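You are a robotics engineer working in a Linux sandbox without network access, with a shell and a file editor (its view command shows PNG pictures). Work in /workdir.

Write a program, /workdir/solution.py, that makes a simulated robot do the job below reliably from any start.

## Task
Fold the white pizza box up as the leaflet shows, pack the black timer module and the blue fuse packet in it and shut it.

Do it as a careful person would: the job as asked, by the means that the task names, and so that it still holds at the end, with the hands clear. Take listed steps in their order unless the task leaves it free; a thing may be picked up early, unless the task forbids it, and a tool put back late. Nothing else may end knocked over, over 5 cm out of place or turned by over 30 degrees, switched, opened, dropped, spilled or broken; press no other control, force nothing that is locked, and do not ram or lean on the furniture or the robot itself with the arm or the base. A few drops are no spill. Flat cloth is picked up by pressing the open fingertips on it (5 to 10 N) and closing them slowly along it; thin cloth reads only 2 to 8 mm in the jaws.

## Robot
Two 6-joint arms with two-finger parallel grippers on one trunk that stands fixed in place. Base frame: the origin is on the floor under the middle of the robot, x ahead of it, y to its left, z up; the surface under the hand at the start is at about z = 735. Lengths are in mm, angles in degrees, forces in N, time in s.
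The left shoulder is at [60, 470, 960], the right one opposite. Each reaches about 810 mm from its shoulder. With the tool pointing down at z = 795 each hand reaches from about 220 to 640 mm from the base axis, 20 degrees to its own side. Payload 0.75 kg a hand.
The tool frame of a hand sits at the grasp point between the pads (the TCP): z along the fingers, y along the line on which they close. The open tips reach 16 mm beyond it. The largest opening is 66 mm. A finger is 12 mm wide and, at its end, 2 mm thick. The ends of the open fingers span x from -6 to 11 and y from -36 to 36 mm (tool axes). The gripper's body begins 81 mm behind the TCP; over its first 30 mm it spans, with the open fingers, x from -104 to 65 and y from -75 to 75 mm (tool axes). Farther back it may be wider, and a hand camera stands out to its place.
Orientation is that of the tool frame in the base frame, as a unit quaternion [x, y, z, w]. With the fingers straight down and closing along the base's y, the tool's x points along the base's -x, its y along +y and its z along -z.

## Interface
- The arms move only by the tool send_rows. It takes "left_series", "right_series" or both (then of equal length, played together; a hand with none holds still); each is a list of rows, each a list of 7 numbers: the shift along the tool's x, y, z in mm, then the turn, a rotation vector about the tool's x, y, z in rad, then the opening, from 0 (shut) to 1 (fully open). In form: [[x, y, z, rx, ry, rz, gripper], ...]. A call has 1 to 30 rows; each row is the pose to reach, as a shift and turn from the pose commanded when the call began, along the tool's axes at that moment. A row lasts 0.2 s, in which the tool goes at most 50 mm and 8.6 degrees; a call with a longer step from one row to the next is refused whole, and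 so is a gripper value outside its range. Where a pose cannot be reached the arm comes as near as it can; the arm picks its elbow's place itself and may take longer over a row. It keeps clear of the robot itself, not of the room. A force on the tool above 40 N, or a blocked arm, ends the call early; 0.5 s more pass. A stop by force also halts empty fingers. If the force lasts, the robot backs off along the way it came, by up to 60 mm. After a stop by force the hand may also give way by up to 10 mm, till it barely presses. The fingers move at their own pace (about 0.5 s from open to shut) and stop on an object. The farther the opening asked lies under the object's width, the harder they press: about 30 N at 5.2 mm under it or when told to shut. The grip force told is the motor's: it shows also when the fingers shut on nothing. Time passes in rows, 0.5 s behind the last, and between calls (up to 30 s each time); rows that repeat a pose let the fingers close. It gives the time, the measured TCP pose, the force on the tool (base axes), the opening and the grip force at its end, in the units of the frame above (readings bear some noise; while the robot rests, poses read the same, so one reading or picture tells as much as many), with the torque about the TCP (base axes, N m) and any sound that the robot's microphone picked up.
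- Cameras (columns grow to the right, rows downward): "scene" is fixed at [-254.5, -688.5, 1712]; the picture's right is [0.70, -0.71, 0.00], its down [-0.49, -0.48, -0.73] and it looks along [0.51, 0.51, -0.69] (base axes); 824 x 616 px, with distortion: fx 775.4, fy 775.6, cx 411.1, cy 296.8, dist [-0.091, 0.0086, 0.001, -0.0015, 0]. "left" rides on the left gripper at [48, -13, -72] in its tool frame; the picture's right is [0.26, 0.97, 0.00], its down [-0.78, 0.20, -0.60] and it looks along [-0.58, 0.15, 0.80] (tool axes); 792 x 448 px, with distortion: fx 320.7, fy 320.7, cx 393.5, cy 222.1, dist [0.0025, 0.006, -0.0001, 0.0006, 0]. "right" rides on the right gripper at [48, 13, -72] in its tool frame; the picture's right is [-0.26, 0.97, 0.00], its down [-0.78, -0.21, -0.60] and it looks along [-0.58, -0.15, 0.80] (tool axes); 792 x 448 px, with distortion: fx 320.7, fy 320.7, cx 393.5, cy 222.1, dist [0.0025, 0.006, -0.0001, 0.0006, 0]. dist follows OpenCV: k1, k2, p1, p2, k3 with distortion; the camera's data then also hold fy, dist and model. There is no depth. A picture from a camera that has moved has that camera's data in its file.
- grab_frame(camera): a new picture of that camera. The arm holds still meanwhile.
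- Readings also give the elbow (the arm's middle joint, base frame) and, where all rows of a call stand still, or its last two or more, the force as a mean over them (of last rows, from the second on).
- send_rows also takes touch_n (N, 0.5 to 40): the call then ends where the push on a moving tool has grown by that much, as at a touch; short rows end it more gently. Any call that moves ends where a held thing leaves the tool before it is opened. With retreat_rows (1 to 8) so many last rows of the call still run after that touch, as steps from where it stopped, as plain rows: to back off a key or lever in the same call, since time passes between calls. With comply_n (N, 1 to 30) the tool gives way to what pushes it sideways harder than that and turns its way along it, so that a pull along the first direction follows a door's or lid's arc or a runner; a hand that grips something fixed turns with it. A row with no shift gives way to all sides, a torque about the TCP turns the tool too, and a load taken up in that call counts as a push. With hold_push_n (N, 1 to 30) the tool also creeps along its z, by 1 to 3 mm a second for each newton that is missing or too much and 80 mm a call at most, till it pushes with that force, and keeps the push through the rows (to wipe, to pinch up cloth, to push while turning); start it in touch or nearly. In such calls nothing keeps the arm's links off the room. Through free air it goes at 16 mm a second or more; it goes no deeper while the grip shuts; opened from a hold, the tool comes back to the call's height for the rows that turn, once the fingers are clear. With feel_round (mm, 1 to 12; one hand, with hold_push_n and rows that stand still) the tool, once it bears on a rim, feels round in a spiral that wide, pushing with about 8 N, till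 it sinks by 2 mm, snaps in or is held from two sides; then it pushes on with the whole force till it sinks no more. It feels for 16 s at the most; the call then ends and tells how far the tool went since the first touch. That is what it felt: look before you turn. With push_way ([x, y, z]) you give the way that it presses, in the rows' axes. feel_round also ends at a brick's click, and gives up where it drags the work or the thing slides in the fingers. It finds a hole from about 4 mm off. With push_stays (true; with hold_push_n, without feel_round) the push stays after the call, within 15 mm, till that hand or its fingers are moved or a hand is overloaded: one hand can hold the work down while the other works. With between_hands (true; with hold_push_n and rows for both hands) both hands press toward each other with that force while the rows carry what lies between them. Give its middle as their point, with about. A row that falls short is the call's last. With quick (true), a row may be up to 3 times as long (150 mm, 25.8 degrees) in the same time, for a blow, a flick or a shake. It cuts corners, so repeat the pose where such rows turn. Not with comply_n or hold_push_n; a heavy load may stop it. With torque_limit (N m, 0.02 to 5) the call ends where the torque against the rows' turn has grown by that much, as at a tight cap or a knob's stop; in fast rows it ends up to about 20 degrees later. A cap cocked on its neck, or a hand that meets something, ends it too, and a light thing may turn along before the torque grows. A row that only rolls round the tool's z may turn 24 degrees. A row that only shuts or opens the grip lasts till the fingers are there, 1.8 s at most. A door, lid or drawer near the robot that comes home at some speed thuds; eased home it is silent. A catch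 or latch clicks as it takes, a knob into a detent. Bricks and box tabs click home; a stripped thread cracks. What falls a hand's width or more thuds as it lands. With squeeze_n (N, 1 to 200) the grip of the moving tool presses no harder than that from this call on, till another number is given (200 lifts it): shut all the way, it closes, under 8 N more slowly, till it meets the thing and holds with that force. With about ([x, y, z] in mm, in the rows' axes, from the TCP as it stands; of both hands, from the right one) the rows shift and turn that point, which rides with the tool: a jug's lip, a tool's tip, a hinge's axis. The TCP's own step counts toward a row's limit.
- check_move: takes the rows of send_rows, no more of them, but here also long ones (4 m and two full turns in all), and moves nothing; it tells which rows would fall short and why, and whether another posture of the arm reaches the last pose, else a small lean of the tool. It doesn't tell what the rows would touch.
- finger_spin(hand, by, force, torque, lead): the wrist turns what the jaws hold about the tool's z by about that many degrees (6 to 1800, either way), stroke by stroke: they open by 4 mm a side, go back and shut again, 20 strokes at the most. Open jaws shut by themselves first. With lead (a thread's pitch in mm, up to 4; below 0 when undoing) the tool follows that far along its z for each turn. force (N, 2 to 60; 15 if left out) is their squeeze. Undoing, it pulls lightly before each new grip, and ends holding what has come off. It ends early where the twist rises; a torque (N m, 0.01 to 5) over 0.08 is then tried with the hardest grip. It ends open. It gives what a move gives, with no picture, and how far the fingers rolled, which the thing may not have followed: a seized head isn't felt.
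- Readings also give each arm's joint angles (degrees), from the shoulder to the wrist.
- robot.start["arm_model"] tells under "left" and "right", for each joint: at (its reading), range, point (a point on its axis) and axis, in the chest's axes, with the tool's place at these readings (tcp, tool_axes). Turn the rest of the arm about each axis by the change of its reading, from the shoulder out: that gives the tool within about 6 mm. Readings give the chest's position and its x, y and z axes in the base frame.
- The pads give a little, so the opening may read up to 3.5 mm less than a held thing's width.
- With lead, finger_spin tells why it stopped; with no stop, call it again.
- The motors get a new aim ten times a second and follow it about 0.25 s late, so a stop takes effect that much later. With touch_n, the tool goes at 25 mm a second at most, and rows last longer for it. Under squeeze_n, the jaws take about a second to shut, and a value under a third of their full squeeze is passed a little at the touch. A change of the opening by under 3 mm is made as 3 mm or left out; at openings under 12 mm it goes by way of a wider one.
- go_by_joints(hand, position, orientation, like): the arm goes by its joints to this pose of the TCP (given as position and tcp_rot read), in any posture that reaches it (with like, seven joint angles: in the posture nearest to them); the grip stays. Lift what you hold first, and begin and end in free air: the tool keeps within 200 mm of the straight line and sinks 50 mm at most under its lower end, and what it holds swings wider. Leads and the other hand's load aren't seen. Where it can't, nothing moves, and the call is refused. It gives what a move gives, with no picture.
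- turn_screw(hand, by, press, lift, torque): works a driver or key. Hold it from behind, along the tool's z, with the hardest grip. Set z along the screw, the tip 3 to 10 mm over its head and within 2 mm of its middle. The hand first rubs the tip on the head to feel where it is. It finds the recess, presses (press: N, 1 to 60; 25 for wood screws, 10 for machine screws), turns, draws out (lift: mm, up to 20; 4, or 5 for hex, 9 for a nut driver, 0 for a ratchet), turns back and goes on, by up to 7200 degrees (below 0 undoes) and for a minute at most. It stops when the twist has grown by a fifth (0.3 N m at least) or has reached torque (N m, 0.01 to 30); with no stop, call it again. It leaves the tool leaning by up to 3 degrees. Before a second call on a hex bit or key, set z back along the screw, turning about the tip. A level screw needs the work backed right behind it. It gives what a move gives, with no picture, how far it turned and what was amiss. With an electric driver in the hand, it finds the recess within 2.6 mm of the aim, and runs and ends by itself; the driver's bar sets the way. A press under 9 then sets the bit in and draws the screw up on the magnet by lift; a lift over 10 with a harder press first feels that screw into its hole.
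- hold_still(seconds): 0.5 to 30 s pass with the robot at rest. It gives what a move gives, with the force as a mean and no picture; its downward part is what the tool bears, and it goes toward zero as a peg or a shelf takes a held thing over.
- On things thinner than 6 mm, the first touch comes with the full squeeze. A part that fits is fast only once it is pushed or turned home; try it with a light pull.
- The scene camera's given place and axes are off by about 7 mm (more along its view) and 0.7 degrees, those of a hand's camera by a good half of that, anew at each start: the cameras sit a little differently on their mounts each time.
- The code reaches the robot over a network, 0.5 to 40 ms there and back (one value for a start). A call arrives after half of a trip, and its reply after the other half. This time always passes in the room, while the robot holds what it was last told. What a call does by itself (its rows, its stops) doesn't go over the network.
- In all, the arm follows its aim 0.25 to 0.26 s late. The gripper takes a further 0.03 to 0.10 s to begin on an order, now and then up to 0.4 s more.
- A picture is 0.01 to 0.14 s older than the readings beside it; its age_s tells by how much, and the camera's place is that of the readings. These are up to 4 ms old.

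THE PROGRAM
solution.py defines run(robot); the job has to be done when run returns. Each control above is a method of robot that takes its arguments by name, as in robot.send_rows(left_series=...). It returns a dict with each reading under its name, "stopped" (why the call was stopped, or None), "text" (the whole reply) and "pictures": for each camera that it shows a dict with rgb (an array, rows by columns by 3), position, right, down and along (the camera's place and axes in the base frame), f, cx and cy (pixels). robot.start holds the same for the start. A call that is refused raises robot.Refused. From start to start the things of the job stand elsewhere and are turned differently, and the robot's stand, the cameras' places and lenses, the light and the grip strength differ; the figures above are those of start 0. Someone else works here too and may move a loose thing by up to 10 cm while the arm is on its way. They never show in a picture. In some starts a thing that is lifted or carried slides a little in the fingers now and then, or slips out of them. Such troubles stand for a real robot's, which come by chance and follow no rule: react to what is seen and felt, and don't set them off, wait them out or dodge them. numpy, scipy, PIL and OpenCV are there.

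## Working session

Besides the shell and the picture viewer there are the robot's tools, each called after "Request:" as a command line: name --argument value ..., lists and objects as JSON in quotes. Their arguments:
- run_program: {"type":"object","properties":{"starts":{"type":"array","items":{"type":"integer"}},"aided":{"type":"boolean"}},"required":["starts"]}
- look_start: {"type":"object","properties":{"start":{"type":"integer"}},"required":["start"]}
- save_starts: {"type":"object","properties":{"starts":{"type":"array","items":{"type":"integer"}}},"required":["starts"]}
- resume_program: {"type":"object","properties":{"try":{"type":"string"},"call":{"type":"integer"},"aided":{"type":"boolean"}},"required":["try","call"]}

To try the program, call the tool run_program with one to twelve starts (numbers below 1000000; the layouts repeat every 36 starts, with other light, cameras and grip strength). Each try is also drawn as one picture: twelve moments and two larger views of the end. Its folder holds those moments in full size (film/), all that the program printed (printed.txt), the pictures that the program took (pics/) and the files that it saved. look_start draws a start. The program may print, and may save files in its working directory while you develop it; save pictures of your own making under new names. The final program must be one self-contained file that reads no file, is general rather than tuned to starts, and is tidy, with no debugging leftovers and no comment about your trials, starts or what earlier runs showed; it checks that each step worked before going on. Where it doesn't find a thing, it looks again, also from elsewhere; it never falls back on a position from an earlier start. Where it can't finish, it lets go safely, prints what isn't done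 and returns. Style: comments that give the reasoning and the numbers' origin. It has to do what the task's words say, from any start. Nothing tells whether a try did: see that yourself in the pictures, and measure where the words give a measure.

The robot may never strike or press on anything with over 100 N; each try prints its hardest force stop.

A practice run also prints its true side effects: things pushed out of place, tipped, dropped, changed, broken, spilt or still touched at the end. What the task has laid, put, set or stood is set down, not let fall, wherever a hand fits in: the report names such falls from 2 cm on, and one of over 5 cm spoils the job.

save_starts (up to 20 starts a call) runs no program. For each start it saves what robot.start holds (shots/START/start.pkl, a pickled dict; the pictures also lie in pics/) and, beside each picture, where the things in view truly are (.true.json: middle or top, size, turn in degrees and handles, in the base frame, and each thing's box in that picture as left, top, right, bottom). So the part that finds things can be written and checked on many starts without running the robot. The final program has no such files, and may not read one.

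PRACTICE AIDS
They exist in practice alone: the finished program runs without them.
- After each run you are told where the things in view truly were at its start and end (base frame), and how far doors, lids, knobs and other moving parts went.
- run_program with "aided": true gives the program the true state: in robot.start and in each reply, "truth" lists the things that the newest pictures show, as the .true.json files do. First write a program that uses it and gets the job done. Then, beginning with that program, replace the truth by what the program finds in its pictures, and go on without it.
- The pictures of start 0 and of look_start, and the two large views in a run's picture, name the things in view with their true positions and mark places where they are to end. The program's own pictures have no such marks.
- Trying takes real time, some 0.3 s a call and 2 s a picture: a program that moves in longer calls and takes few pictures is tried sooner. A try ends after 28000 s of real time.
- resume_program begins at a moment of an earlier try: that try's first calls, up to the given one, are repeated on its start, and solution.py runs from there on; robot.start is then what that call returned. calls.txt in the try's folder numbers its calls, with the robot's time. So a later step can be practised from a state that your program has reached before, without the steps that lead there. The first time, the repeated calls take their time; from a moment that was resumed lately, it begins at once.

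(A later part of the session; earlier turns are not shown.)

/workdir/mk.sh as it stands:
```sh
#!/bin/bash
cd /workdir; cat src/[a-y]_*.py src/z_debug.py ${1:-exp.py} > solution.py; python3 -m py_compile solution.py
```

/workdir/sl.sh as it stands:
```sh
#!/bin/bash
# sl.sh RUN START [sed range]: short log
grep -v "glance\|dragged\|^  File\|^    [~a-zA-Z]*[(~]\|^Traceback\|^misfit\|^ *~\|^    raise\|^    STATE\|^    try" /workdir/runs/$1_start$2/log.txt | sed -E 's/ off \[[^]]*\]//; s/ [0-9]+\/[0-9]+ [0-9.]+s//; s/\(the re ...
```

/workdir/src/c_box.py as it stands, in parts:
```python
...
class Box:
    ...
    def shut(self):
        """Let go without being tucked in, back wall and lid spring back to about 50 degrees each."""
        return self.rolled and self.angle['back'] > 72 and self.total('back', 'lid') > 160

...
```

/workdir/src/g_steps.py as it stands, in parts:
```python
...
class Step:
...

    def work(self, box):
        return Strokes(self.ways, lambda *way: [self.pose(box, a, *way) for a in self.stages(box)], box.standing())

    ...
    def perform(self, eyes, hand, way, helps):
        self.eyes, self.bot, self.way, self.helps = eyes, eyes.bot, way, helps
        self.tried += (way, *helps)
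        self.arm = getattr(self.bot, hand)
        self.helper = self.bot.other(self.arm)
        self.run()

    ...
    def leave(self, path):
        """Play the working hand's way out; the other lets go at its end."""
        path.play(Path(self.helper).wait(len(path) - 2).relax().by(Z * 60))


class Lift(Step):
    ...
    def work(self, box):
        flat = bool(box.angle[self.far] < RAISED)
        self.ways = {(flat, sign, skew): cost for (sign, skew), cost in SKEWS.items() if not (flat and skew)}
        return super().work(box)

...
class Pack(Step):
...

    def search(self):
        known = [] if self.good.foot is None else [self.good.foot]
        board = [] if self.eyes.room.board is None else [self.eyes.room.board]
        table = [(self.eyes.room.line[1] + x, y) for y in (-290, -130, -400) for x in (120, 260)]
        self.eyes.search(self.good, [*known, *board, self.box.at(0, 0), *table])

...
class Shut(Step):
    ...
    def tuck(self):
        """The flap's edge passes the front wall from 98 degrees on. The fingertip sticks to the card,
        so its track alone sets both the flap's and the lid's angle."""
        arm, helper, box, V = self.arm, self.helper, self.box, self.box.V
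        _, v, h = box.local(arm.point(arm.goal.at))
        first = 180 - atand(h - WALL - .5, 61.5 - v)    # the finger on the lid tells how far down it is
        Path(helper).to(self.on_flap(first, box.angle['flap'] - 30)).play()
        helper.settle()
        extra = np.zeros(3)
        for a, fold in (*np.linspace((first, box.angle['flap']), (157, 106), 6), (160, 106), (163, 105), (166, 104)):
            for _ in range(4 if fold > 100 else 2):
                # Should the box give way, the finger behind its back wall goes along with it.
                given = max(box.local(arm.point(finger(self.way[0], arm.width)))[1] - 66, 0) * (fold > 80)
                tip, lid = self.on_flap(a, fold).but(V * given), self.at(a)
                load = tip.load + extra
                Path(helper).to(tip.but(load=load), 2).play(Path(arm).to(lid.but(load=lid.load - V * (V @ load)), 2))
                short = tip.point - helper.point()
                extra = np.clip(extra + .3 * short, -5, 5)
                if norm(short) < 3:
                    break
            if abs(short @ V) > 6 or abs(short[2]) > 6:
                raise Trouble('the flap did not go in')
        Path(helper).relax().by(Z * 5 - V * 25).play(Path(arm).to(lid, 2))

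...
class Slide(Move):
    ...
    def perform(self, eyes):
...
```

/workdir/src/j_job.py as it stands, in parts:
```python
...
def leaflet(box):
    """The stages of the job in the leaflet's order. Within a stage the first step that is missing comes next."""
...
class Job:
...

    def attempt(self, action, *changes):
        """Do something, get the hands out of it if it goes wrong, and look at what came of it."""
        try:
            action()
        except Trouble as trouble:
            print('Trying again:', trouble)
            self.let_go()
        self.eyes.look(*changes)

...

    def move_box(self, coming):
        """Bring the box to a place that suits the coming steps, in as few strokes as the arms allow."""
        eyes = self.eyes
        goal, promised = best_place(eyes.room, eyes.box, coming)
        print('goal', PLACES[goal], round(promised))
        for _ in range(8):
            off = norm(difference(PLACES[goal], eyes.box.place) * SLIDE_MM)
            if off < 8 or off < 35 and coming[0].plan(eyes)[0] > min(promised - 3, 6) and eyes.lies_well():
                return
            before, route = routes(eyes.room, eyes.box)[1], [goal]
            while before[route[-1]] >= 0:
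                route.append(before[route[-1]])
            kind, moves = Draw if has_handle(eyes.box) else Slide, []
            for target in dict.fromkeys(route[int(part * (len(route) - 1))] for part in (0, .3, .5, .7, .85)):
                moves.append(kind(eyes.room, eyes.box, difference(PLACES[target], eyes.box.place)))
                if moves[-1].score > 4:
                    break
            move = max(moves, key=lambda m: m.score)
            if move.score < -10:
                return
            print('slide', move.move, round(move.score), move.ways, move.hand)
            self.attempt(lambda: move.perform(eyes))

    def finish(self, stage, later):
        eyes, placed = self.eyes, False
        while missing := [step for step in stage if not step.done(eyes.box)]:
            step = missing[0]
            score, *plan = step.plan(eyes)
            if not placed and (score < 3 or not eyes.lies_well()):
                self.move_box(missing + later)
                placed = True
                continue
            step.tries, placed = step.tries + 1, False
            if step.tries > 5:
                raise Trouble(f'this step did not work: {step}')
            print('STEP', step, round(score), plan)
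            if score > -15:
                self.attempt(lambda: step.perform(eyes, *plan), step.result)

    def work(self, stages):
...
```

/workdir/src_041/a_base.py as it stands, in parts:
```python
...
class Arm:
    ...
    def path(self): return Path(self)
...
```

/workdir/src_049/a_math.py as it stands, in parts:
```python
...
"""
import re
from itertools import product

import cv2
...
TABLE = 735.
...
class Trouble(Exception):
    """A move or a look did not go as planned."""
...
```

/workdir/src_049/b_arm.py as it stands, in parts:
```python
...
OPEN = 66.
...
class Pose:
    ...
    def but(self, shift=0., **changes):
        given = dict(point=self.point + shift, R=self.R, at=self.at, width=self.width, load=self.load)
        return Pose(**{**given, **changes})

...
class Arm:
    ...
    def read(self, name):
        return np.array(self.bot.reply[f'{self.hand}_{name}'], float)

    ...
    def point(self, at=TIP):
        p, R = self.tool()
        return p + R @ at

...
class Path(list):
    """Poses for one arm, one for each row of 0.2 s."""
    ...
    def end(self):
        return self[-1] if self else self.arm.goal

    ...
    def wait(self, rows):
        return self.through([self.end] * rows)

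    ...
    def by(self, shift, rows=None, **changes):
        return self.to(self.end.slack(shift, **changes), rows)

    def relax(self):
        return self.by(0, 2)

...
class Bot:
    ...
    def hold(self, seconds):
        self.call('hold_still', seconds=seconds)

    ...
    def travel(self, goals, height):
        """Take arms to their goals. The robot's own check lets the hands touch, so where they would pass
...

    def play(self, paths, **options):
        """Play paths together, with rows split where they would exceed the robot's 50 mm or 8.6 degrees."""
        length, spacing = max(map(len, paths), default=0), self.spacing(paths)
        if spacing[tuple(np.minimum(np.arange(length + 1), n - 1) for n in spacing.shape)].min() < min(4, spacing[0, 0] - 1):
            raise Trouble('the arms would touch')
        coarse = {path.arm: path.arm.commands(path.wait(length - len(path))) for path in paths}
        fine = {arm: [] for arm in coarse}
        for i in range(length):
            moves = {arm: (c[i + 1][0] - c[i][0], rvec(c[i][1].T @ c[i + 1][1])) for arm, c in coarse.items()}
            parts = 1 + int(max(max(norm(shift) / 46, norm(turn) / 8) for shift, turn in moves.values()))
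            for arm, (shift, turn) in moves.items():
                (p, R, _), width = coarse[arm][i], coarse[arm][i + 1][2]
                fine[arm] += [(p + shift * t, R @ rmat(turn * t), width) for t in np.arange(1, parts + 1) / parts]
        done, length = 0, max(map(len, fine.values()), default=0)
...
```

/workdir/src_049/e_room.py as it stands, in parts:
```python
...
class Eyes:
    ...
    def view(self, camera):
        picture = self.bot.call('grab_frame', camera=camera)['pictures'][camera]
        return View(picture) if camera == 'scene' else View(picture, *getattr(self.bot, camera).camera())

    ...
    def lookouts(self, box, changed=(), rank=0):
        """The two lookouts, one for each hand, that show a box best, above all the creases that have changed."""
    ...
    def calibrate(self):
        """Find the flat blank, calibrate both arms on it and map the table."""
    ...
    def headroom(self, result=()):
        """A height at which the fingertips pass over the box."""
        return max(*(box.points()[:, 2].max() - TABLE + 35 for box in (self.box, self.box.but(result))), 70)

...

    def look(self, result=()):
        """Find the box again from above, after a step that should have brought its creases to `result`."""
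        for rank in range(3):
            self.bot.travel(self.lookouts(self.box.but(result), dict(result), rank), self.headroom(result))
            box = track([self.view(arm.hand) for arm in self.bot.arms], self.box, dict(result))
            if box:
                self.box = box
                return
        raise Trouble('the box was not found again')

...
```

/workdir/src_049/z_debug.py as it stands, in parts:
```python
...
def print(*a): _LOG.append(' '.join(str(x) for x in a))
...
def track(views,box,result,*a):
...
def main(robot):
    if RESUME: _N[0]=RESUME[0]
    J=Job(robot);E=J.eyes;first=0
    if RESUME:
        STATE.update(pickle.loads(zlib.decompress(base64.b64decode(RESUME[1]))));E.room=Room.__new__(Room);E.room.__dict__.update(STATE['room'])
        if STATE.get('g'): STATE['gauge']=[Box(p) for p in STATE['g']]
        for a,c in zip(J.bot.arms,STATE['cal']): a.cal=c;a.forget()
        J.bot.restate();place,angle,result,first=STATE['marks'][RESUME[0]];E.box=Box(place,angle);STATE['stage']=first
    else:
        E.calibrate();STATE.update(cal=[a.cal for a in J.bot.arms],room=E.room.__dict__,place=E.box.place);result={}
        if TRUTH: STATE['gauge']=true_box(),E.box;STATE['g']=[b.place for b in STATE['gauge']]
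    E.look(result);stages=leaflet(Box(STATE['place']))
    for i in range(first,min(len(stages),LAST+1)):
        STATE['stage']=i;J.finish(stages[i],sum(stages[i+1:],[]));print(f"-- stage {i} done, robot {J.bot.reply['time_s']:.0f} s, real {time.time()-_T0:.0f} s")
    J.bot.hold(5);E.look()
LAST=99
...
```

```bash
cd /workdir && ./sl.sh 050 4; ./py tmp/t20.py 050_start4 486 540 s | sed -E 's/ +/ /g; s/ (llw|rlw|ls|rs)[0-9]+//g' | cut -c1-150
```

```text
 look 447 fr=89 to=82 in=97 ba=44 fl=50 si-=89 fe-=90 be-=89 wi-=99 fe+=90 wi+=95 |[344.6 -79.7 10.2] li-4 fl+3 
STEP pack timer module 19 ['right',(90,0),[]]
 find timer module 22.1 [ 424.5 -120. 749. ] 180
 find timer module 4.1 [306.6 -79. 749. ] 100
 way 19 100 100 0
 find timer module 3.2 [306.4 -78.1 749. ] 101
 find timer module 5.3 [306.3 -78. 749. ] 101
 packed [-16.8 -56.8 -17.4 -57.4] [-24.5 -24.8 41.5 41.2]
 look 475 fr=89 to=82 in=97 ba=44 fl=50 si-=89 fe-=90 be-=89 wi-=99 si+=89 fe+=90 be+=89 wi+=95 |[344.8 -79.7 10.3] li-4 
STEP pack fuse packet 12 ['right',(0,-15),[]]
 find fuse packet 33.4 [ 527.9 -356.3 749. ] 176
 find fuse packet 1.1 [380.2 -64.6 749. ] 101
 way 11 101 100 -15
 find fuse packet 2.3 [380.4 -64.7 749. ] 101
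 find fuse packet 1.1 [381.3 -64.1 749. ] 100
 packed [56.1 22.1 56.3 22.3] [-17.2 -17.1 32.8 32.9]
 look 503 fr=89 to=82 in=97 ba=44 fl=50 si-=89 fe-=90 be-=89 wi-=99 si+=89 fe+=90 be+=89 wi+=95 |[345.2 -79.4 10.5] li-3 fl+3 
-- stage 7 done,robot 1120 s,real 1062 s
STEP shut lid 11 ['left',(1,0),[(1,0)]]
 look 534 fr=89 to=82 in=97 ba=87 li=95 fl=85 si-=90 fe-=90 be-=89 wi-=98 si+=90 fe+=90 be+=90 wi+=95 |[344.4 -80.3 10.5] 
-- stage 8 done,robot 1176 s,real 1149 s
 look 538 fr=89 to=82 in=97 ba=87 li=95 fl=85 si-=90 fe-=90 be-=89 wi-=98 si+=90 fe+=90 be+=90 wi+=95 |[344.4 -80.3 10.5] 
486 send_ 0/3 t1093 | [ 34.9 452.9 249.5] w66 F[ 0.5 -2.2 -0.2] | [39.3 10.6 8.4] w65 F[-3.9 -2.5 2.2] bw44 l1
487 send_ 0/1 t1094 | [ 34.9 452.9 249.5] w66 F[ 0.7 -0.3 -0.5] | [37.5 11.1 6.1] w66 F[-0.1 -0.7 1.4] bw44 l1
488 send_ 0/1 t1095 | [ 34.9 452.9 249.5] w66 F[ 0.2 -0.1 1.3] | [36.3 11.1 6.7] w66 F[-3.7 -2.1 1.2] bw44 l1
489 send_ 0/1 t1095 | [ 34.9 452.9 249.5] w66 F[ 0.3 -0.5 -0.1] | [37.6 10.3 7. ] w66 F[ 3.1 3. -2.1] bw44 l1
490 send_ 0/6 t1099 | [ 35.2 453.3 249.5] w66 F[ 1.4 -0.9 0.5] | [36.7 9.9 7. ] w33 F[2. 1.3 0.8] bw44 l1
491 send_ 0/10 t1102 | [ 35.2 453.3 249.5] w66 F[ 1.2 -0.9 -0.4] | [37.6 10.6 57. ] w33 F[ 4.1 3.5 -1.5] bw44 l1
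492 grab_ 0/0 t1102 | [ 35.2 453.3 249.5] w66 F[ 1.2 -0.9 -0.4] | [37.6 10.6 57. ] w33 F[ 4.1 3.5 -1.5] bw44 l1
493 send_ 0/5 t1104 | [ 35.2 453.3 249.5] w66 F[ 0.6 -1.1 -0.3] | [35.4 8.6 11.5] w33 F[-2.3 -2.1 0.3] bw44 l1
494 send_ 0/1 t1104 | [ 35.2 453.3 249.5] w66 F[ 1.5 -0.8 0.7] | [38.5 12.4 15.7] w33 F[-0.4 -0.1 -1.6] bw44 l1
495 send_ 0/1 t1105 | [ 35.2 453.3 249.5] w66 F[ 0.4 -0.6 -0.4] | [38.9 11. 16.1] w33 F[ 3.5 2.5 -2.3] bw44 l1
496 send_ 0/1 t1106 | [ 35.2 453.3 249.5] w66 F[-0.4 -0.6 -0.4] | [39.1 10.9 15.5] w33 F[-3.9 -2.6 0.5] bw44 l1
497 send_ 0/3 t1107 | [ 35.2 453.3 249.5] w66 F[ 0.1 -0.5 -0.2] | [42.5 13.2 10. ] w33 F[-1.4 -1.7 1.5] bw44 l1
498 send_ 0/1 t1108 | [ 35.1 453.3 249.9] w66 F[ 0.8 -0.4 0.8] | [40.2 11.5 6.8] w33 F[1.8 1.4 4.1] bw44 l1
499 send_ 0/1 t1108 | [ 35.1 453.3 249.9] w66 F[ 0.5 -0.2 0.2] | [39. 11.1 6.9] w33 F[1.4 1.3 3. ] bw44 l1
500 send_ 0/8 t1110 | [ 35.1 453.3 249.9] w66 F[ 0.5 -0.8 -0.8] | [38. -8.3 74.1] w45 F[ 3.6 2.6 -1.8] bw44 l1
501 send_ 0/18 t1115 | [ 34.7 453.6 249.4] w66 F[0.4 0. 0.6] | [ 0.6 -37. 156.6] w66 F[ 0.7 -0. 1.7] bw44 l1
502 grab_ 0/0 t1115 | [ 34.7 453.6 249.4] w66 F[0.4 0. 0.6] | [ 0.6 -37. 156.6] w66 F[ 0.7 -0. 1.7] bw44 l1
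503 send_ 23/23 t1120 | [ -8.3 211.8 331.2] w66 F[-2.3 3.2 -2.8] | [-110.5 -31.7 271.1] w66 F[2.4 2. 1.6] bw44 l1 lf50
504 grab_ 0/0 t1120 | [ -8.3 211.8 331.2] w66 F[-2.3 3.2 -2.8] | [-110.5 -31.7 271.1] w66 F[2.4 2. 1.6] bw44 l1 lf50
505 grab_ 0/0 t1120 | [ -8.3 211.8 331.2] w66 F[-2.3 3.2 -2.8] | [-110.5 -31.7 271.1] w66 F[2.4 2. 1.6] bw44 l1 lf50
506 send_ 29/29 t1127 | [ -1.4 222.8 97.2] w60 F[0.2 0.5 0.2] | [ 0.5 -57.5 68.2] w0 F[1. 1.2 1.6] l1 lf50
507 grab_ 0/0 t1127 | [ -1.4 222.8 97.2] w60 F[0.2 0.5 0.2] | [ 0.5 -57.5 68.2] w0 F[1. 1.2 1.6] l1 lf50
508 send_ 0/6 t1128 | [ -1.5 223.1 96.8] w60 F[ 1. -0.7 2. ] | [ -0.2 -60.1 46.2] w0 F[-1.2 -5. 19.5] l1 lf50
509 grab_ 0/0 t1128 | [ -1.5 223.1 96.8] w60 F[ 1. -0.7 2. ] | [ -0.2 -60.1 46.2] w0 F[-1.2 -5. 19.5] l1 lf50
510 send_ 3/0 t1130 | [ -0.4 199.7 79.5] w60 F[-0.8 3.2 2.5] | [ -0.9 -60.3 45.8] w0 F[-1.2 -3.4 20.3] l1 lf50
511 send_ 30/0 t1136 | [-2.5 29. 76.7] w60 F[ 2.1 -5.2 1.3] | [ -0.4 -60.2 46.1] w0 F[-0.9 -1.7 20.7] bw91 l55 lf50
512 send_ 4/0 t1137 | [-2. 45.4 62. ] w60 F[ 2.3 -4.2 2.2] | [ -0.5 -60.4 46. ] w0 F[-1.6 -1.7 19.9] bw91 l58 lf50
513 send_ 0/7 t1139 | [-2.5 46.5 60.9] w60 F[ 0.9 -3.4 0.4] | [ 1. -89.5 98. ] w0 F[-0.7 0.2 -2.1] bw91 l58 lf50
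514 send_ 2/0 t1140 | [-2.2 43.5 56. ] w60 F[ 1. -4.7 0.4] | [ 0.6 -89.8 97.6] w0 F[-0.4 0.2 -2.4] bw91 l63 lf50
515 send_ 0/2 t1141 | [-2.5 43.3 56.6] w60 F[ 1.4 -3.8 0.6] | [ 1. -62.3 97. ] w0 F[-3.2 -2.1 1.6] bw91 l63 lf50
516 send_ 0/1 t1142 | [-2.5 43.3 56.6] w60 F[ 0.3 -5.1 1.2] | [ 1. -62.3 97. ] w0 F[-3. 0.4 0.7] bw91 l62 lf50
517 send_ 0/1 t1142 | [-2.5 43.3 56.6] w60 F[ 0.1 -4.5 0. ] | [ 0.4 -62. 97.2] w0 F[-1.2 -1.3 1.5] bw91 l62 lf50
518 send_ 0/1 t1143 | [-2.5 43.3 56.6] w60 F[ 1. -4.4 0.3] | [ 1. -63.1 97.4] w0 F[-0.6 0.7 1.1] bw91 l62 lf50
519 send_ 2/2 t1144 | [-2.1 42.3 53.4] w60 F[ 1.4 -4.7 0.5] | [ 2.9 -63.8 84.7] w0 F[-1.3 -0.7 1.2] bw91 l65 lf50
520 send_ 2/2 t1145 | [-1.8 42.2 54.2] w60 F[ 0.5 0.4 -0.2] | [ 0.7 -62.3 84.3] w0 F[ 0.7 -0.4 1.2] bw91 l64 lf50
521 send_ 2/2 t1146 | [-3.8 41. 54.3] w60 F[ 0.6 -4. -0.7] | [ -1.5 -59.4 78.3] w0 F[-2. -0.3 2.7] bw90 l66 lf56
522 send_ 2/2 t1147 | [-4.2 40.7 53.1] w60 F[ 2. -3.8 -0.8] | [ -1.1 -56.3 74.3] w0 F[-3.2 -2.6 3.4] bw90 l68 lf60
523 send_ 2/2 t1148 | [-4.5 41.3 51.2] w60 F[ 2.1 -1.2 -0.5] | [ -0.5 -54.7 69.5] w0 F[-3.4 -3.4 2.7] bw90 l69 lf68
524 send_ 2/2 t1149 | [-5.2 40.5 50.9] w60 F[0.7 1.3 0.5] | [ 0.3 -50.8 67.3] w0 F[-3. -5.8 3.9] bw90 l68 lf84
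525 send_ 2/2 t1150 | [-5.6 39.9 51.3] w61 F[ 1.3 3.5 -1.8] | [ 3.3 -47.7 67.7] w0 F[-2.4 -8.5 4. ] bw90 l70 lf91
526 send_ 2/2 t1151 | [-5.7 39.3 52. ] w61 F[-0.7 3.5 -1.3] | [ 0.1 -46.7 67. ] w0 F[ 0.2 -6.1 1.7] bw89 l69 lf99
527 send_ 2/2 t1152 | [-4.8 36.4 49.7] w61 F[-0.6 6. 6.8] | [ -1.6 -46.1 60.4] w0 F[-0.6 -5.1 3.2] bw91 l69 lf113
528 send_ 2/2 t1152 | [-4.8 35.7 46.7] w61 F[-1. 5.1 6.3] | [ -0.7 -46.2 55.1] w0 F[-0.3 -3.6 1.6] bw91 l72 lf116
529 send_ 2/2 t1153 | [-4.3 34.9 43.1] w64 F[0.3 3. 5.9] | [ -1.9 -46.9 48.4] w0 F[ 0.9 -3.6 2.2] bw89 l77 lf114
530 send_ 4/4 t1155 | [-4.5 40.2 37.5] w64 F[-0.3 -0.3 4.5] | [ 0.2 -74.5 53.8] w0 F[ 2.9 0.5 -3.1] bw86 l85 lf91
531 send_ 8/0 t1157 | [-4.3 37.8 25.4] w65 F[-1.6 1.5 19.8] | [ -1. -75.2 53.9] w0 F[ 2.7 0.3 -2.5] bw90 l93 lf87
532 hold_ 0/0 t1167 | [-4.1 37.5 26.4] w65 F[-1.5 1.3 19.8] | [ -0.9 -75.7 55.1] w0 F[ 1.4 0. -1.3] bw90 l93 lf87
533 send_ 13/13 t1170 | [-0.4 50.2 79.1] w64 F[ 1.8 -3.1 -1.7] | [ 0.3 -75.5 114.9] w0 F[ 0. 0.6 -2.7] bw87 l95 lf85
534 send_ 23/23 t1176 | [ 54. 203.6 332. ] w64 F[-0.5 -0.7 -1.5] | [-110.9 -30.8 211.6] w66 F[ 0.7 -0.6 -1.8] bw87 l95 lf85
535 grab_ 0/0 t1176 | [ 54. 203.6 332. ] w64 F[-0.5 -0.7 -1.5] | [-110.9 -30.8 211.6] w66 F[ 0.7 -0.6 -1.8] bw87 l95 lf85
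536 grab_ 0/0 t1176 | [ 54. 203.6 332. ] w64 F[-0.5 -0.7 -1.5] | [-110.9 -30.8 211.6] w66 F[ 0.7 -0.6 -1.8] bw87 l95 lf85
537 hold_ 0/0 t1185 | [ 54. 203.5 333.9] w64 F[ 0.2 0.1 -0.7] | [-110.4 -29.2 213.8] w66 F[ 0.5 0.7 -1. ] bw87 l95 lf85
538 send_ 3/3 t1186 | [ 54. 203.5 333.9] w64 F[ 0.2 -1.1 -0.6] | [-110.4 -29.2 213.8] w66 F[ 0.2 0.1 -1.2] bw87 l95 lf85
539 grab_ 0/0 t1186 | [ 54. 203.5 333.9] w64 F[ 0.2 -1.1 -0.6] | [-110.4 -29.2 213.8] w66 F[ 0.2 0.1 -1.2] bw87 l95 lf85
540 grab_ 0/0 t1186 | [ 54. 203.5 333.9] w64 F[ 0.2 -1.1 -0.6] | [-110.4 -29.2 213.8] w66 F[ 0.2 0.1 -1.2] bw87 l95 lf85
```

```bash
cd /workdir && sed -i 's/(157, 106), 6), (160, 106), (163, 105), (166, 104))/(157, 104), 6), (160, 103), (163, 102), (166, 101))/' src/g_steps.py; for s in 0 4 30 33; do ./sl.sh 048 $s | sed -n '/stage 4 done/,/stage 5 done/p' | sed -E 's/fr=.*wi-/wi-/; s/fr=.*wi\+/wi+/; s/fr=.*\|/|/' | cut -c1-110; done
```

```text
-- stage 4 done,robot 973 s,real 985 s
STEP lift wing- 16 ['left',(True,1,0),[((-105.9,161),30,15,90)]]
 look 434 wi-=10 si+=89 fe+=90 be+=88 |[478.7 -50.5 51. ] to-3 in+3 wi++3 
STEP lift wing+ 12 ['right',(False,-1,30),[((105.9,161),270,15,0)]]
 look 447 wi-=17 si+=89 fe+=90 be+=88 wi+=10 |[479.8 -52.2 50.8] in+3 
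STEP fold wing+ 13 ['left',(1,0),[((-45,135),30,27,90)]]
 look 462 wi-=17 si+=89 fe+=90 be+=88 wi+=97 |[480.7 -51.7 50.8] to-7 in+3 
STEP fold wing- 3 ['right',(-1,0),[((45,135),180,27,-90)]]
 look 477 wi-=96 si+=89 fe+=90 be+=88 wi+=94 |[481.4 -51.7 50.8] to-7 in+3 
-- stage 5 done,robot 1106 s,real 1129 s
-- stage 4 done,robot 684 s,real 701 s
STEP lift wing+ 18 ['right',(True,-1,0),[((105.9,173),270,15,-90)]]
 look 304 |[484.6 -79.6 51.8] 
STEP lift wing+ 15 ['right',(True,-1,0),[((105.9,185),210,27,-90)]]
Trying again: the box is no longer where it was
 look 310 |[484.6 -79.6 51.8] to-3 
STEP lift wing+ 15 ['right',(True,1,0),[((105.9,161),270,15,0)]]
 look 329 wi+=10 |[487.2 -80.3 51.9] to-5 
STEP lift wing- 15 ['left',(False,1,-15),[((-105.9,161),330,15,0)]]
 look 340 wi-=10 si+=89 fe+=90 be+=89 wi+=16 |[489. -76.4 52.2] to-5 
STEP fold wing- 4 ['right',(-1,30),[((10,160),210,40,-90)]]
 look 355 wi-=99 si+=89 fe+=90 be+=89 wi+=16 |[489.2 -76.6 52.3] to-7 
STEP fold wing+ 10 ['left',(1,-15),[((-45,135),330,27,0)]]
 look 369 wi-=99 si+=89 fe+=90 be+=89 wi+=95 |[489.3 -76.6 52.3] to-7 
-- stage 5 done,robot 857 s,real 891 s
-- stage 4 done,robot 917 s,real 968 s
STEP lift wing- 15 ['left',(True,1,0),[((-105.9,173),30,15,90)]]
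 look 406 wi-=16 si+=89 fe+=90 be+=88 |[480.6 -57.9 50.2] in+6 fe--3 
STEP lift wing+ 12 ['right',(False,-1,30),[((105.9,161),270,15,0)]]
 look 419 wi-=22 si+=89 fe+=90 be+=88 wi+=10 |[482.1 -60.2 49.9] in+6 fe--3 
STEP fold wing+ 12 ['left',(1,0),[((-45,135),30,27,90)]]
 look 433 wi-=22 si+=89 fe+=90 be+=88 wi+=97 |[482.3 -59.7 49.8] to-6 in+6 fe--3 
goal [480. 20. 80.] 9
slide [-2.2 80.3 30.3] 5 ((-1,-1,-15),) right
 look 447 wi-=22 si+=89 fe+=90 be+=88 wi+=97 |[480.8 22. 80.4] to-9 in+6 
STEP fold wing- 9 ['right',(-1,0),[((45,135),150,27,-90)]]
 look 462 wi-=89 si+=89 fe+=90 be+=88 wi+=97 |[481.6 21.7 80.4] to-7 in+6 fe--3 
-- stage 5 done,robot 1076 s,real 1144 s
-- stage 4 done,robot 869 s,real 947 s
STEP lift wing- 16 ['left',(True,1,0),[((-105.9,161),30,15,0)]]
 look 364 wi-=10 si+=89 fe+=90 be+=89 |[481.6 -37. 50.4] to-6 in+6 
STEP lift wing+ 10 ['right',(False,-1,30),[((105.9,161),270,15,0)]]
 look 375 wi-=17 si+=89 fe+=90 be+=89 wi+=10 |[482.6 -39.1 50. ] in+6 
STEP fold wing+ 12 ['left',(1,0),[((-45,135),30,27,90)]]
 look 387 wi-=17 si+=89 fe+=90 be+=89 wi+=96 |[483.5 -38.4 49.9] to-5 
STEP fold wing- 5 ['right',(-1,0),[((45,135),180,27,-90)]]
 look 402 wi-=92 si+=89 fe+=90 be+=89 wi+=88 |[483.6 -38.6 49.8] to-9 in+6 
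STEP fold wing+ 9 ['left',(1,-15),[((-45,135),0,27,0)]]
 look 416 wi-=92 si+=89 fe+=90 be+=89 wi+=96 |[484.2 -38.1 49.9] to-7 in+6 
-- stage 5 done,robot 1029 s,real 1122 s
```

```bash
cd /workdir && grep -B4 -A3 "would touch" runs/048_start30/log.txt | cut -c1-170; cat sum.py
```

```text
  look 181 si-=79 si+=85 fe+=85 be+=-8 |[361.9  -2.2 -79.6] off [ 0.9 -1.1  0. ]  346/370 0.5s 
STEP ear front ear- 5 ['left', (1, 0, 0), [((50, 130), 120, 27, -90)]]
    glance 185 right 26/27 [0.1 1.2 0.2] off [1.  0.1 0.2] 
    glance 187 left 46/50 [-0.1  1.5 -0.1] off [0.9 1.7 0.1] 
Trying again: the arms would touch
  look 193 si-=73 fe-=87 si+=85 fe+=85 be+=-8 |[368.7  10.7 -84.7] off [-0.2 -0.8 -0. ] in+3 343/377 0.5s 
-- stage 1 done, robot 448 s, real 424 s
STEP ear back ear- 15 ['left', (-1, 0, 0), [((50, -100), 180, 15, 90)]]
#!/usr/bin/env python3
"""sum.py RUN [starts]: one paragraph per try."""
import sys,glob,re
SH={'side':'si','front ear':'fe','back ear':'be','wing':'wi','flap':'fl','front':'fr','back':'ba','lid':'li'}
for d in sorted(glob.glob(f'/workdir/runs/{sys.argv[1]}_*')):
    if sys.argv[2:] and d.split('start')[-1] not in sys.argv[2:]: continue
    out=[];cur=None;last=None
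    try: L=open(d+'/log.txt').read().split('\n')
    except OSError: print(d,'no log');continue
    for l in L:
        if m:=re.match(r"STEP (\w+) (.*?) (-?\d+) \['(.)",l): cur=('step',m[1],m[2],m[3],m[4])
        elif m:=re.match(r'slide \[(.*?)\] (-?\d+) (.*)',l): cur=('move',[float(x) for x in m[1].split()],m[2],'S' if m[3].count('(')>3 else 'D')
        elif l.startswith('Trying'): out.append('!!'+re.sub(r'\(the readings.*|stopped in |the force on the tool passed its limit at |; the commanded.*','',l[14:])[:75]+'!!')
        elif 'heard' in l: out.append('<'+l.split('heard')[1].strip()+'>')
        elif l.startswith('    packed'): out.append('packed')
        elif l.startswith('  look') and '|' in l:
            A=dict(re.findall(r'(\S+)=(-?\d+)',l));p=[float(x) for x in l.split('|[')[1].split(']')[0].split()];n=l.split()[1]
            d3=[p[0]-last[0],p[1]-last[1],(p[2]-last[2]+180)%360-180] if last else [0,0,0];P='%.0f,%.0f,%.0f'%tuple(p)
            if cur is None: out.append(f'@{P}')
            elif cur[0]=='move':
                e=[a-b for a,b in zip(d3,cur[1])];err=(e[0]**2+e[1]**2+(2.5*e[2])**2)**.5
                out.append(f'{cur[3]}>{P}'+(f'(miss {err:.0f}/{(cur[1][0]**2+cur[1][1]**2+(2.5*cur[1][2])**2)**.5:.0f})' if err>9 else ''))
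            else:
                k=SH.get(cur[2].rstrip('+-'),'')+(cur[2][-1] if cur[2][-1] in '+-' else '');v=A.get(k,'0') if k else ''
                if cur[1]=='roll': v='/'.join(A.get(x,'0') for x in('fr','to','in'))
                if cur[1] in('raise','shut'): v='/'.join(A.get(x,'0') for x in('ba','li','fl','wi-','wi+'))
                if cur[1]=='tip' and k=='fr' or cur[1]=='fold' and k=='si+': v+='(s%s,%s)'%(A.get('si-',0),A.get('si+',0))
                mv=(d3[0]**2+d3[1]**2+(2.5*d3[2])**2)**.5
                out.append(f"{cur[1][:4] if cur[1]!='ear' else ''}{k}[{cur[3]}{cur[4]}]={v}"+(f'(moved {mv:.0f})' if mv>12 else '')+(f'#{n}' if cur[1] in('roll','raise','pack','shut') else ''))
            if 'BAD' in l or 'LOST' in l: out.append(f'{{#{n} '+re.sub(r' +',' ',l.split(' off ')[-1] if ' off ' in l else 'LOST')+'}')
            cur=None;last=p
        elif re.match(r'\S*(Trouble|Error|Enough)',l): out.append('END '+l[:100])
        elif l.startswith('-- stage'): T=l[3:]
    print('==',d.split('_')[-1],' '.join(out),'|',locals().get('T',''))
```

```bash
cd /workdir && python3 - <<'E'
p='src/b_arm.py';s=open(p).read()
s=s.replace('''    def play(self, paths, **options):
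        """Play paths together, with rows split where they would exceed the robot's 50 mm or 8.6 degrees."""
        length, spacing = max(map(len, paths), default=0), self.spacing(paths)
        if spacing[tuple(np.minimum(np.arange(length + 1), n - 1) for n in spacing.shape)].min() < min(4, spacing[0, 0] - 1):
            raise Trouble('the arms would touch')
''','''    def keep_apart(self, paths):
        """The hands themselves touch when the balls that cover them are 2 mm apart or less."""
        spacing = self.spacing(paths)
        return spacing[tuple(np.minimum(np.arange(max(spacing.shape)), n - 1) for n in spacing.shape)].min() >= min(3, spacing[0, 0] - 1)

    def play(self, paths, **options):
        """Play paths together, with rows split where they would exceed the robot's 50 mm or 8.6 degrees."""
        if not self.keep_apart(paths):
            raise Trouble('the arms would touch')
        length = max(map(len, paths), default=0)
''')
open(p,'w').write(s)
p='src/g_steps.py';s=open(p).read()
s=s.replace('''        """Play the working hand's way out; the other lets go at its end."""
        path.play(Path(self.helper).wait(len(path) - 2).relax().by(Z * 60))
''','''        """Play the working hand's way out. The other lets go at its end, or first if it is in the way."""
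        late = Path(self.helper).wait(len(path) - 2).relax().by(Z * 60)
        if self.bot.keep_apart([path, late]):
            return path.play(late)
        Path(self.helper).relax().by(-70 * self.helper.goal.R[:, 2]).play()
        path.play()
''')
open(p,'w').write(s)
p='src/e_room.py';s=open(p).read()
a=s.index('    def look(self');b=s.index('    def search(self')
s=s[:a]+'''    def look(self, result, rank):
        """Find the box again from above, after a step that should have brought its creases to `result`."""
        self.bot.travel(self.lookouts(self.box.but(result), result, rank), self.headroom(result))
        box = track([self.view(arm.hand) for arm in self.bot.arms], self.box, result)
        if box is None:
            raise Trouble('the box was not seen')
        self.box = box

'''+s[b:]
open(p,'w').write(s)
p='src/j_job.py';s=open(p).read()
a=s.index('    def attempt(');b=s.index('    def move_box(')
s=s[:a]+'''    def attempt(self, action, *arguments):
        """Do something, and get the hands out of it if it goes wrong."""
        try:
            action(*arguments)
            return True
        except Trouble as trouble:
            print('Trying again:', trouble)
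            self.let_go()
            return False

    def let_go(self):
        """Open the fingers of the hands that are down at the work and draw them back, one by one if need be."""
        for arms in (self.bot.arms, self.bot.arms[:1], self.bot.arms[1:], self.bot.arms[:1]):
            paths = [Path(arm).by(0, 4, width=min(arm.width + 14, OPEN)) for arm in arms if arm.point()[2] < TABLE + 130]
            with suppress(Trouble):
                return self.bot.play([path.by(-path.end.R[:, 2] * 30).by(Z * 50) for path in paths], squeeze_n=200)

    def look(self, result=()):
        if not any(self.attempt(self.eyes.look, dict(result), rank) for rank in range(5)):
            raise Trouble('the box was not found again')

'''+s[b:]
s=s.replace("            self.attempt(lambda: move.perform(eyes))\n","            self.attempt(move.perform, eyes)\n            self.look()\n")
s=s.replace("                self.attempt(lambda: step.perform(eyes, *plan), step.result)\n","                self.attempt(step.perform, eyes, *plan)\n                self.look(step.result)\n")
a=s.index('    def work(self')
s=s[:a]+'''    def work(self):
        self.eyes.calibrate()
        self.look()
        stages = leaflet(self.eyes.box)
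        for i, stage in enumerate(stages):
            self.finish(stage, sum(stages[i + 1:], []))
        # The lid has to stay shut by itself.
        self.bot.hold(10)
        self.look()
        self.finish(stages[-1], [])


def run(robot):
    job = Job(robot)
    try:
        job.work()
        print('The box is folded, packed and shut.')
    except Trouble as trouble:
        job.let_go()
        print('The job is not done:', trouble)
'''
s=s.replace('''            with suppress(Trouble):
                return self.bot.play([path.by(-path.end.R[:, 2] * 30).by(Z * 50) for path in paths], squeeze_n=200)
''','''            with suppress(Trouble):
                self.bot.play([path.by(-path.end.R[:, 2] * 30).by(Z * 50) for path in paths], squeeze_n=200)
                if len(arms) == 2:
                    return
''')
open(p,'w').write(s)
p='src/a_math.py';s=open(p).read()
s=s.replace("import re\n","import re\nfrom contextlib import suppress\n")
open(p,'w').write(s)
p='src/z_debug.py';s=open(p).read()
s=s.replace("E.look(result);stages","J.look(result);stages").replace("J.bot.hold(5);E.look()","J.bot.hold(10);J.look()\n    if LAST>8: J.finish(stages[-1],[]);print('-- all done')")
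open(p,'w').write(s)
E
echo "LAST=99" > exp.py; ./mk.sh
```

```text
(no output)
```

Request:
run_program --starts '[1,2,3,5,6,7,8,9,10,28]' --aided true

```text
start 1: the program ran to its end; ended at 1254 s after 519 calls; force stops 0; side effects: none; picture: runs/051_start1/film.png
truly, at the start (base frame, mm): white pizza box middle [453.0, 61.0, 736.0], turned -22.0 degrees; black timer module middle [431.0, -232.0, 752.0], turned -93.0 degrees; white pizza box inside top [453.0, 62.0, 738.0], turned -22.0 degrees; blue fuse packet middle [351.0, -227.0, 752.0], turned -93.0 degrees; small goods board middle [386.0, -229.0, 739.0], turned -93.0 degrees; white pizza box inner wall middle [404.0, -63.0, 736.0], turned to 0.0 degrees (shut 90.0, open 0.0); white pizza box left side middle [347.0, 102.0, 736.0], turned to 0.0 degrees (shut 90.0, open 0.0); white pizza box left front ear middle [316.0, 23.0, 736.0], turned to -0.0 degrees (shut 90.0, open 0.0); white pizza box wall top middle [413.0, -40.0, 736.0], turned to -0.0 degrees (shut 90.0, open 0.0); white pizza box front wall middle [422.0, -17.0, 736.0], turned to -0.0 degrees (shut 90.0, open 0.0); white pizza box left back ear middle [378.0, 179.0, 736.0], turned to 0.0 degrees (shut 90.0, open 0.0); white pizza box back wall middle [483.0, 138.0, 736.0], turned to -0.0 degrees (shut 90.0, open 0.0); white pizza box right front ear middle [526.0, -60.0, 736.0], turned to -0.0 degrees (shut 90.0, open 0.0); white pizza box left lid wing middle [417.0, 251.0, 736.0], turned to 0.0 degrees (shut 90.0, open 0.0); white pizza box right side middle [558.0, 19.0, 736.0], turned to 0.0 degrees (shut 90.0, open 0.0); white pizza box lid middle [512.0, 211.0, 736.0], turned to -0.0 degrees (shut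 90.0, open 0.0)
truly, at the end (base frame, mm): white pizza box middle [396.0, -41.0, 736.0], turned 28.0 degrees; white pizza box inside top [395.0, -40.0, 738.0], turned 28.0 degrees; white pizza box left lid wing middle [319.0, -76.0, 761.0], turned to 99.8 degrees (shut 90.0, open 0.0); white pizza box left side middle [314.0, -84.0, 758.0], turned to 89.7 degrees (shut 90.0, open 0.0); white pizza box wall top middle [423.0, -93.0, 780.0], turned to 80.7 degrees (shut 90.0, open 0.0); white pizza box lid middle [392.0, -35.0, 777.0], turned to 95.1 degrees (shut 90.0, open 0.0); white pizza box inner wall middle [421.0, -90.0, 759.0], turned to 98.3 degrees (shut 90.0, open 0.0); white pizza box lid flap middle [419.0, -86.0, 757.0], turned to 84.4 degrees (shut 90.0, open 0.0); white pizza box front wall middle [424.0, -96.0, 758.0], turned to 89.4 degrees (shut 90.0, open 0.0); small goods board middle [386.0, -229.0, 739.0], turned -93.0 degrees; white pizza box back wall middle [367.0, 14.0, 758.0], turned to 87.3 degrees (shut 90.0, open 0.0); white pizza box right lid wing middle [468.0, 2.0, 761.0], turned to 100.2 degrees (shut 90.0, open 0.0); white pizza box right side middle [477.0, 1.0, 758.0], turned to 89.9 degrees (shut 90.0, open 0.0)
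truly, parts that move: white pizza box inner wall turns from 90 (shut) to 0 (open) degrees: 0 at the start, -0.2 to 119.5 on the way, 98.3 at the end; white pizza box left side turns from 90 (shut) to 0 (open) degrees: 0 at the start, 0 to 141.9 on the way, 89.7 at the end; white pizza box left front ear turns from 90 (shut) to 0 (open) degrees: -0 at the start, -16.6 to 146.9 on the way, 89.5 at the end; white pizza box wall top turns from 90 (shut) to 0 (open) degrees: -0 at the start, -0.1 to 80.8 on the way, 80.7 at the end; white pizza box front wall turns from 90 (shut) to 0 (open) degrees: -0 at the start, -0.1 to 91.7 on the way, 89.4 at the end; white pizza box left back ear turns from 90 (shut) to 0 (open) degrees: 0 at the start, -16.6 to 152 on the way, 89.3 at the end; white pizza box back wall turns from 90 (shut) to 0 (open) degrees: -0 at the start, -1.8 to 90.6 on the way, 87.3 at the end; white pizza box right front ear turns from 90 (shut) to 0 (open) degrees: -0 at the start, -10.7 to 146.9 on the way, 89.5 at the end

start 2: the program did not end by itself; ended at 874 s after 380 calls; force stops 0; side effects: none; picture: runs/051_start2/film.png
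truly, at the start (base frame, mm): white pizza box middle [464.0, 36.0, 736.0], turned 9.0 degrees; black timer module middle [484.0, -236.0, 752.0], turned -95.0 degrees; white pizza box inside top [464.0, 38.0, 738.0], turned 9.0 degrees; blue fuse packet middle [404.0, -229.0, 752.0], turned -95.0 degrees; white pizza box left back ear middle [340.0, 100.0, 736.0], turned to 0.0 degrees (shut 90.0, open 0.0); white pizza box left side middle [352.0, 19.0, 736.0], turned to 0.0 degrees (shut 90.0, open 0.0); white pizza box back wall middle [451.0, 119.0, 736.0], turned to -0.0 degrees (shut 90.0, open 0.0); white pizza box left lid wing middle [337.0, 182.0, 736.0], turned to 0.0 degrees (shut 90.0, open 0.0); white pizza box left front ear middle [366.0, -65.0, 736.0], turned to -0.0 degrees (shut 90.0, open 0.0); white pizza box lid middle [439.0, 196.0, 736.0], turned to -0.0 degrees (shut 90.0, open 0.0); small goods board middle [439.0, -232.0, 739.0], turned -95.0 degrees; white pizza box front wall middle [477.0, -46.0, 736.0], turned to -0.0 degrees (shut 90.0, open 0.0); white pizza box wall top middle [481.0, -70.0, 736.0], turned to -0.0 degrees (shut 90.0, open 0.0); white pizza box inner wall middle [485.0, -95.0, 736.0], turned to 0.0 degrees (shut 90.0, open 0.0); white pizza box lid flap middle [427.0, 268.0, 736.0], turned to 0.0 degrees (shut 90.0, open 0.0); white pizza box right back ear middle [563.0, 136.0, 736.0], turned to 0.0 degrees (shut 90.0, open 0.0)
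truly, at the end (base frame, mm): white pizza box middle [473.0, 94.0, 737.0], turned 129.0 degrees; black timer module middle [484.0, -236.0, 752.0], turned -95.0 degrees; white pizza box inside top [472.0, 93.0, 738.0], turned 129.0 degrees; blue fuse packet middle [404.0, -229.0, 752.0], turned -95.0 degrees; white pizza box wall top middle [519.0, 131.0, 780.0], turned to 81.1 degrees (shut 90.0, open 0.0); white pizza box right side middle [415.0, 165.0, 758.0], turned to 89.0 degrees (shut 90.0, open 0.0); white pizza box left lid wing middle [399.0, -75.0, 752.0], turned to 99.3 degrees (shut 90.0, open 0.0); white pizza box right back ear middle [385.0, 110.0, 758.0], turned to 89.3 degrees (shut 90.0, open 0.0); white pizza box inner wall middle [516.0, 128.0, 759.0], turned to 97.8 degrees (shut 90.0, open 0.0); white pizza box front wall middle [521.0, 133.0, 758.0], turned to 89.4 degrees (shut 90.0, open 0.0); white pizza box lid flap middle [296.0, -49.0, 751.0], turned to 54.9 degrees (shut 90.0, open 0.0); small goods board middle [439.0, -232.0, 739.0], turned -95.0 degrees; white pizza box lid middle [348.0, -8.0, 736.0], turned to 0.0 degrees (shut 90.0, open 0.0); white pizza box left back ear middle [469.0, 4.0, 758.0], turned to 87.2 degrees (shut 90.0, open 0.0); white pizza box back wall middle [408.0, 41.0, 737.0], turned to -0.1 degrees (shut 90.0, open 0.0); white pizza box left side middle [531.0, 22.0, 758.0], turned to 88.7 degrees (shut 90.0, open 0.0)
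truly, parts that move: white pizza box left back ear turns from 90 (shut) to 0 (open) degrees: 0 at the start, -13.6 to 150.5 on the way, 87.2 at the end; white pizza box left side turns from 90 (shut) to 0 (open) degrees: 0 at the start, 0 to 140.9 on the way, 88.7 at the end; white pizza box back wall turns from 90 (shut) to 0 (open) degrees: -0 at the start, -1.5 to 13.5 on the way, -0.1 at the end; white pizza box left lid wing turns from 90 (shut) to 0 (open) degrees: 0 at the start, 0 to 166.5 on the way, 99.3 at the end; white pizza box left front ear turns from 90 (shut) to 0 (open) degrees: -0 at the start, -13.6 to 146.1 on the way, 89.5 at the end; white pizza box lid turns from 90 (shut) to 0 (open) degrees: -0 at the start, -1.4 to 2.9 on the way, 0 at the end; white pizza box front wall turns from 90 (shut) to 0 (open) degrees: -0 at the start, -0.1 to 91.5 on the way, 89.4 at the end; white pizza box wall top turns from 90 (shut) to 0 (open) degrees: -0 at the start, -0 to 81.2 on the way, 81.1 at the end

start 3: the program ran to its end; ended at 770 s after 348 calls; force stops 0; side effects: none; picture: runs/051_start3/film.png
truly, at the start (base frame, mm): white pizza box middle [380.0, 7.0, 736.0], turned -6.0 degrees; black timer module middle [451.0, -313.0, 752.0], turned -174.0 degrees; white pizza box inside top [380.0, 9.0, 738.0], turned -6.0 degrees; blue fuse packet middle [443.0, -233.0, 752.0], turned -174.0 degrees; small goods board middle [447.0, -268.0, 739.0], turned -174.0 degrees; white pizza box left side middle [267.0, 19.0, 736.0], turned to 0.0 degrees (shut 90.0, open 0.0); white pizza box left back ear middle [276.0, 101.0, 736.0], turned to 0.0 degrees (shut 90.0, open 0.0); white pizza box back wall middle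 [388.0, 90.0, 736.0], turned to -0.0 degrees (shut 90.0, open 0.0); white pizza box left front ear middle [259.0, -66.0, 736.0], turned to -0.0 degrees (shut 90.0, open 0.0); white pizza box left lid wing middle [294.0, 181.0, 736.0], turned to 0.0 degrees (shut 90.0, open 0.0); white pizza box front wall middle [371.0, -75.0, 736.0], turned to -0.0 degrees (shut 90.0, open 0.0); white pizza box inner wall middle [366.0, -124.0, 736.0], turned to 0.0 degrees (shut 90.0, open 0.0); yellow towel middle [609.0, -437.0, 759.0], its own corners [[627.0, -353.0, 738.0], [683.0, -443.0, 740.0], [641.0, -587.0, 748.0], [632.0, -372.0, 775.0]], 24% lying open; white pizza box lid middle [396.0, 168.0, 736.0], turned to -0.0 degrees (shut 90.0, open 0.0); white pizza box wall top middle [369.0, -100.0, 736.0], turned to -0.0 degrees (shut 90.0, open 0.0); white pizza box right front ear middle [483.0, -89.0, 736.0], turned to -0.0 degrees (shut 90.0, open 0.0)
truly, at the end (base frame, mm): white pizza box middle [487.0, -24.0, 737.0], turned 61.0 degrees; black timer module middle [452.0, -315.0, 752.0], turned -173.0 degrees; white pizza box inside top [486.0, -23.0, 738.0], turned 61.0 degrees; blue fuse packet middle [442.0, -236.0, 752.0], turned -173.0 degrees; white pizza box left side middle [442.0, -104.0, 758.0], turned to 89.0 degrees (shut 90.0, open 0.0); white pizza box left back ear middle [402.0, -54.0, 758.0], turned to 87.1 degrees (shut 90.0, open 0.0); white pizza box right back ear middle [468.0, 64.0, 758.0], turned to 87.7 degrees (shut 90.0, open 0.0); white pizza box left lid wing middle [294.0, -33.0, 737.0], turned to 1.2 degrees (shut 90.0, open 0.0); white pizza box wall top middle [538.0, -53.0, 780.0], turned to 80.0 degrees (shut 90.0, open 0.0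); white pizza box right lid wing middle [394.0, 146.0, 737.0], turned to 1.3 degrees (shut 90.0, open 0.0); white pizza box right side middle [532.0, 56.0, 758.0], turned to 88.7 degrees (shut 90.0, open 0.0); white pizza box inner wall middle [535.0, -51.0, 760.0], turned to 98.9 degrees (shut 90.0, open 0.0); white pizza box back wall middle [414.0, 17.0, 737.0], turned to 0.0 degrees (shut 90.0, open 0.0); small goods board middle [446.0, -271.0, 739.0], turned -173.0 degrees; white pizza box front wall middle [541.0, -54.0, 758.0], turned to 89.4 degrees (shut 90.0, open 0.0); white pizza box lid middle [346.0, 55.0, 737.0], turned to -0.1 degrees (shut 90.0, open 0.0)
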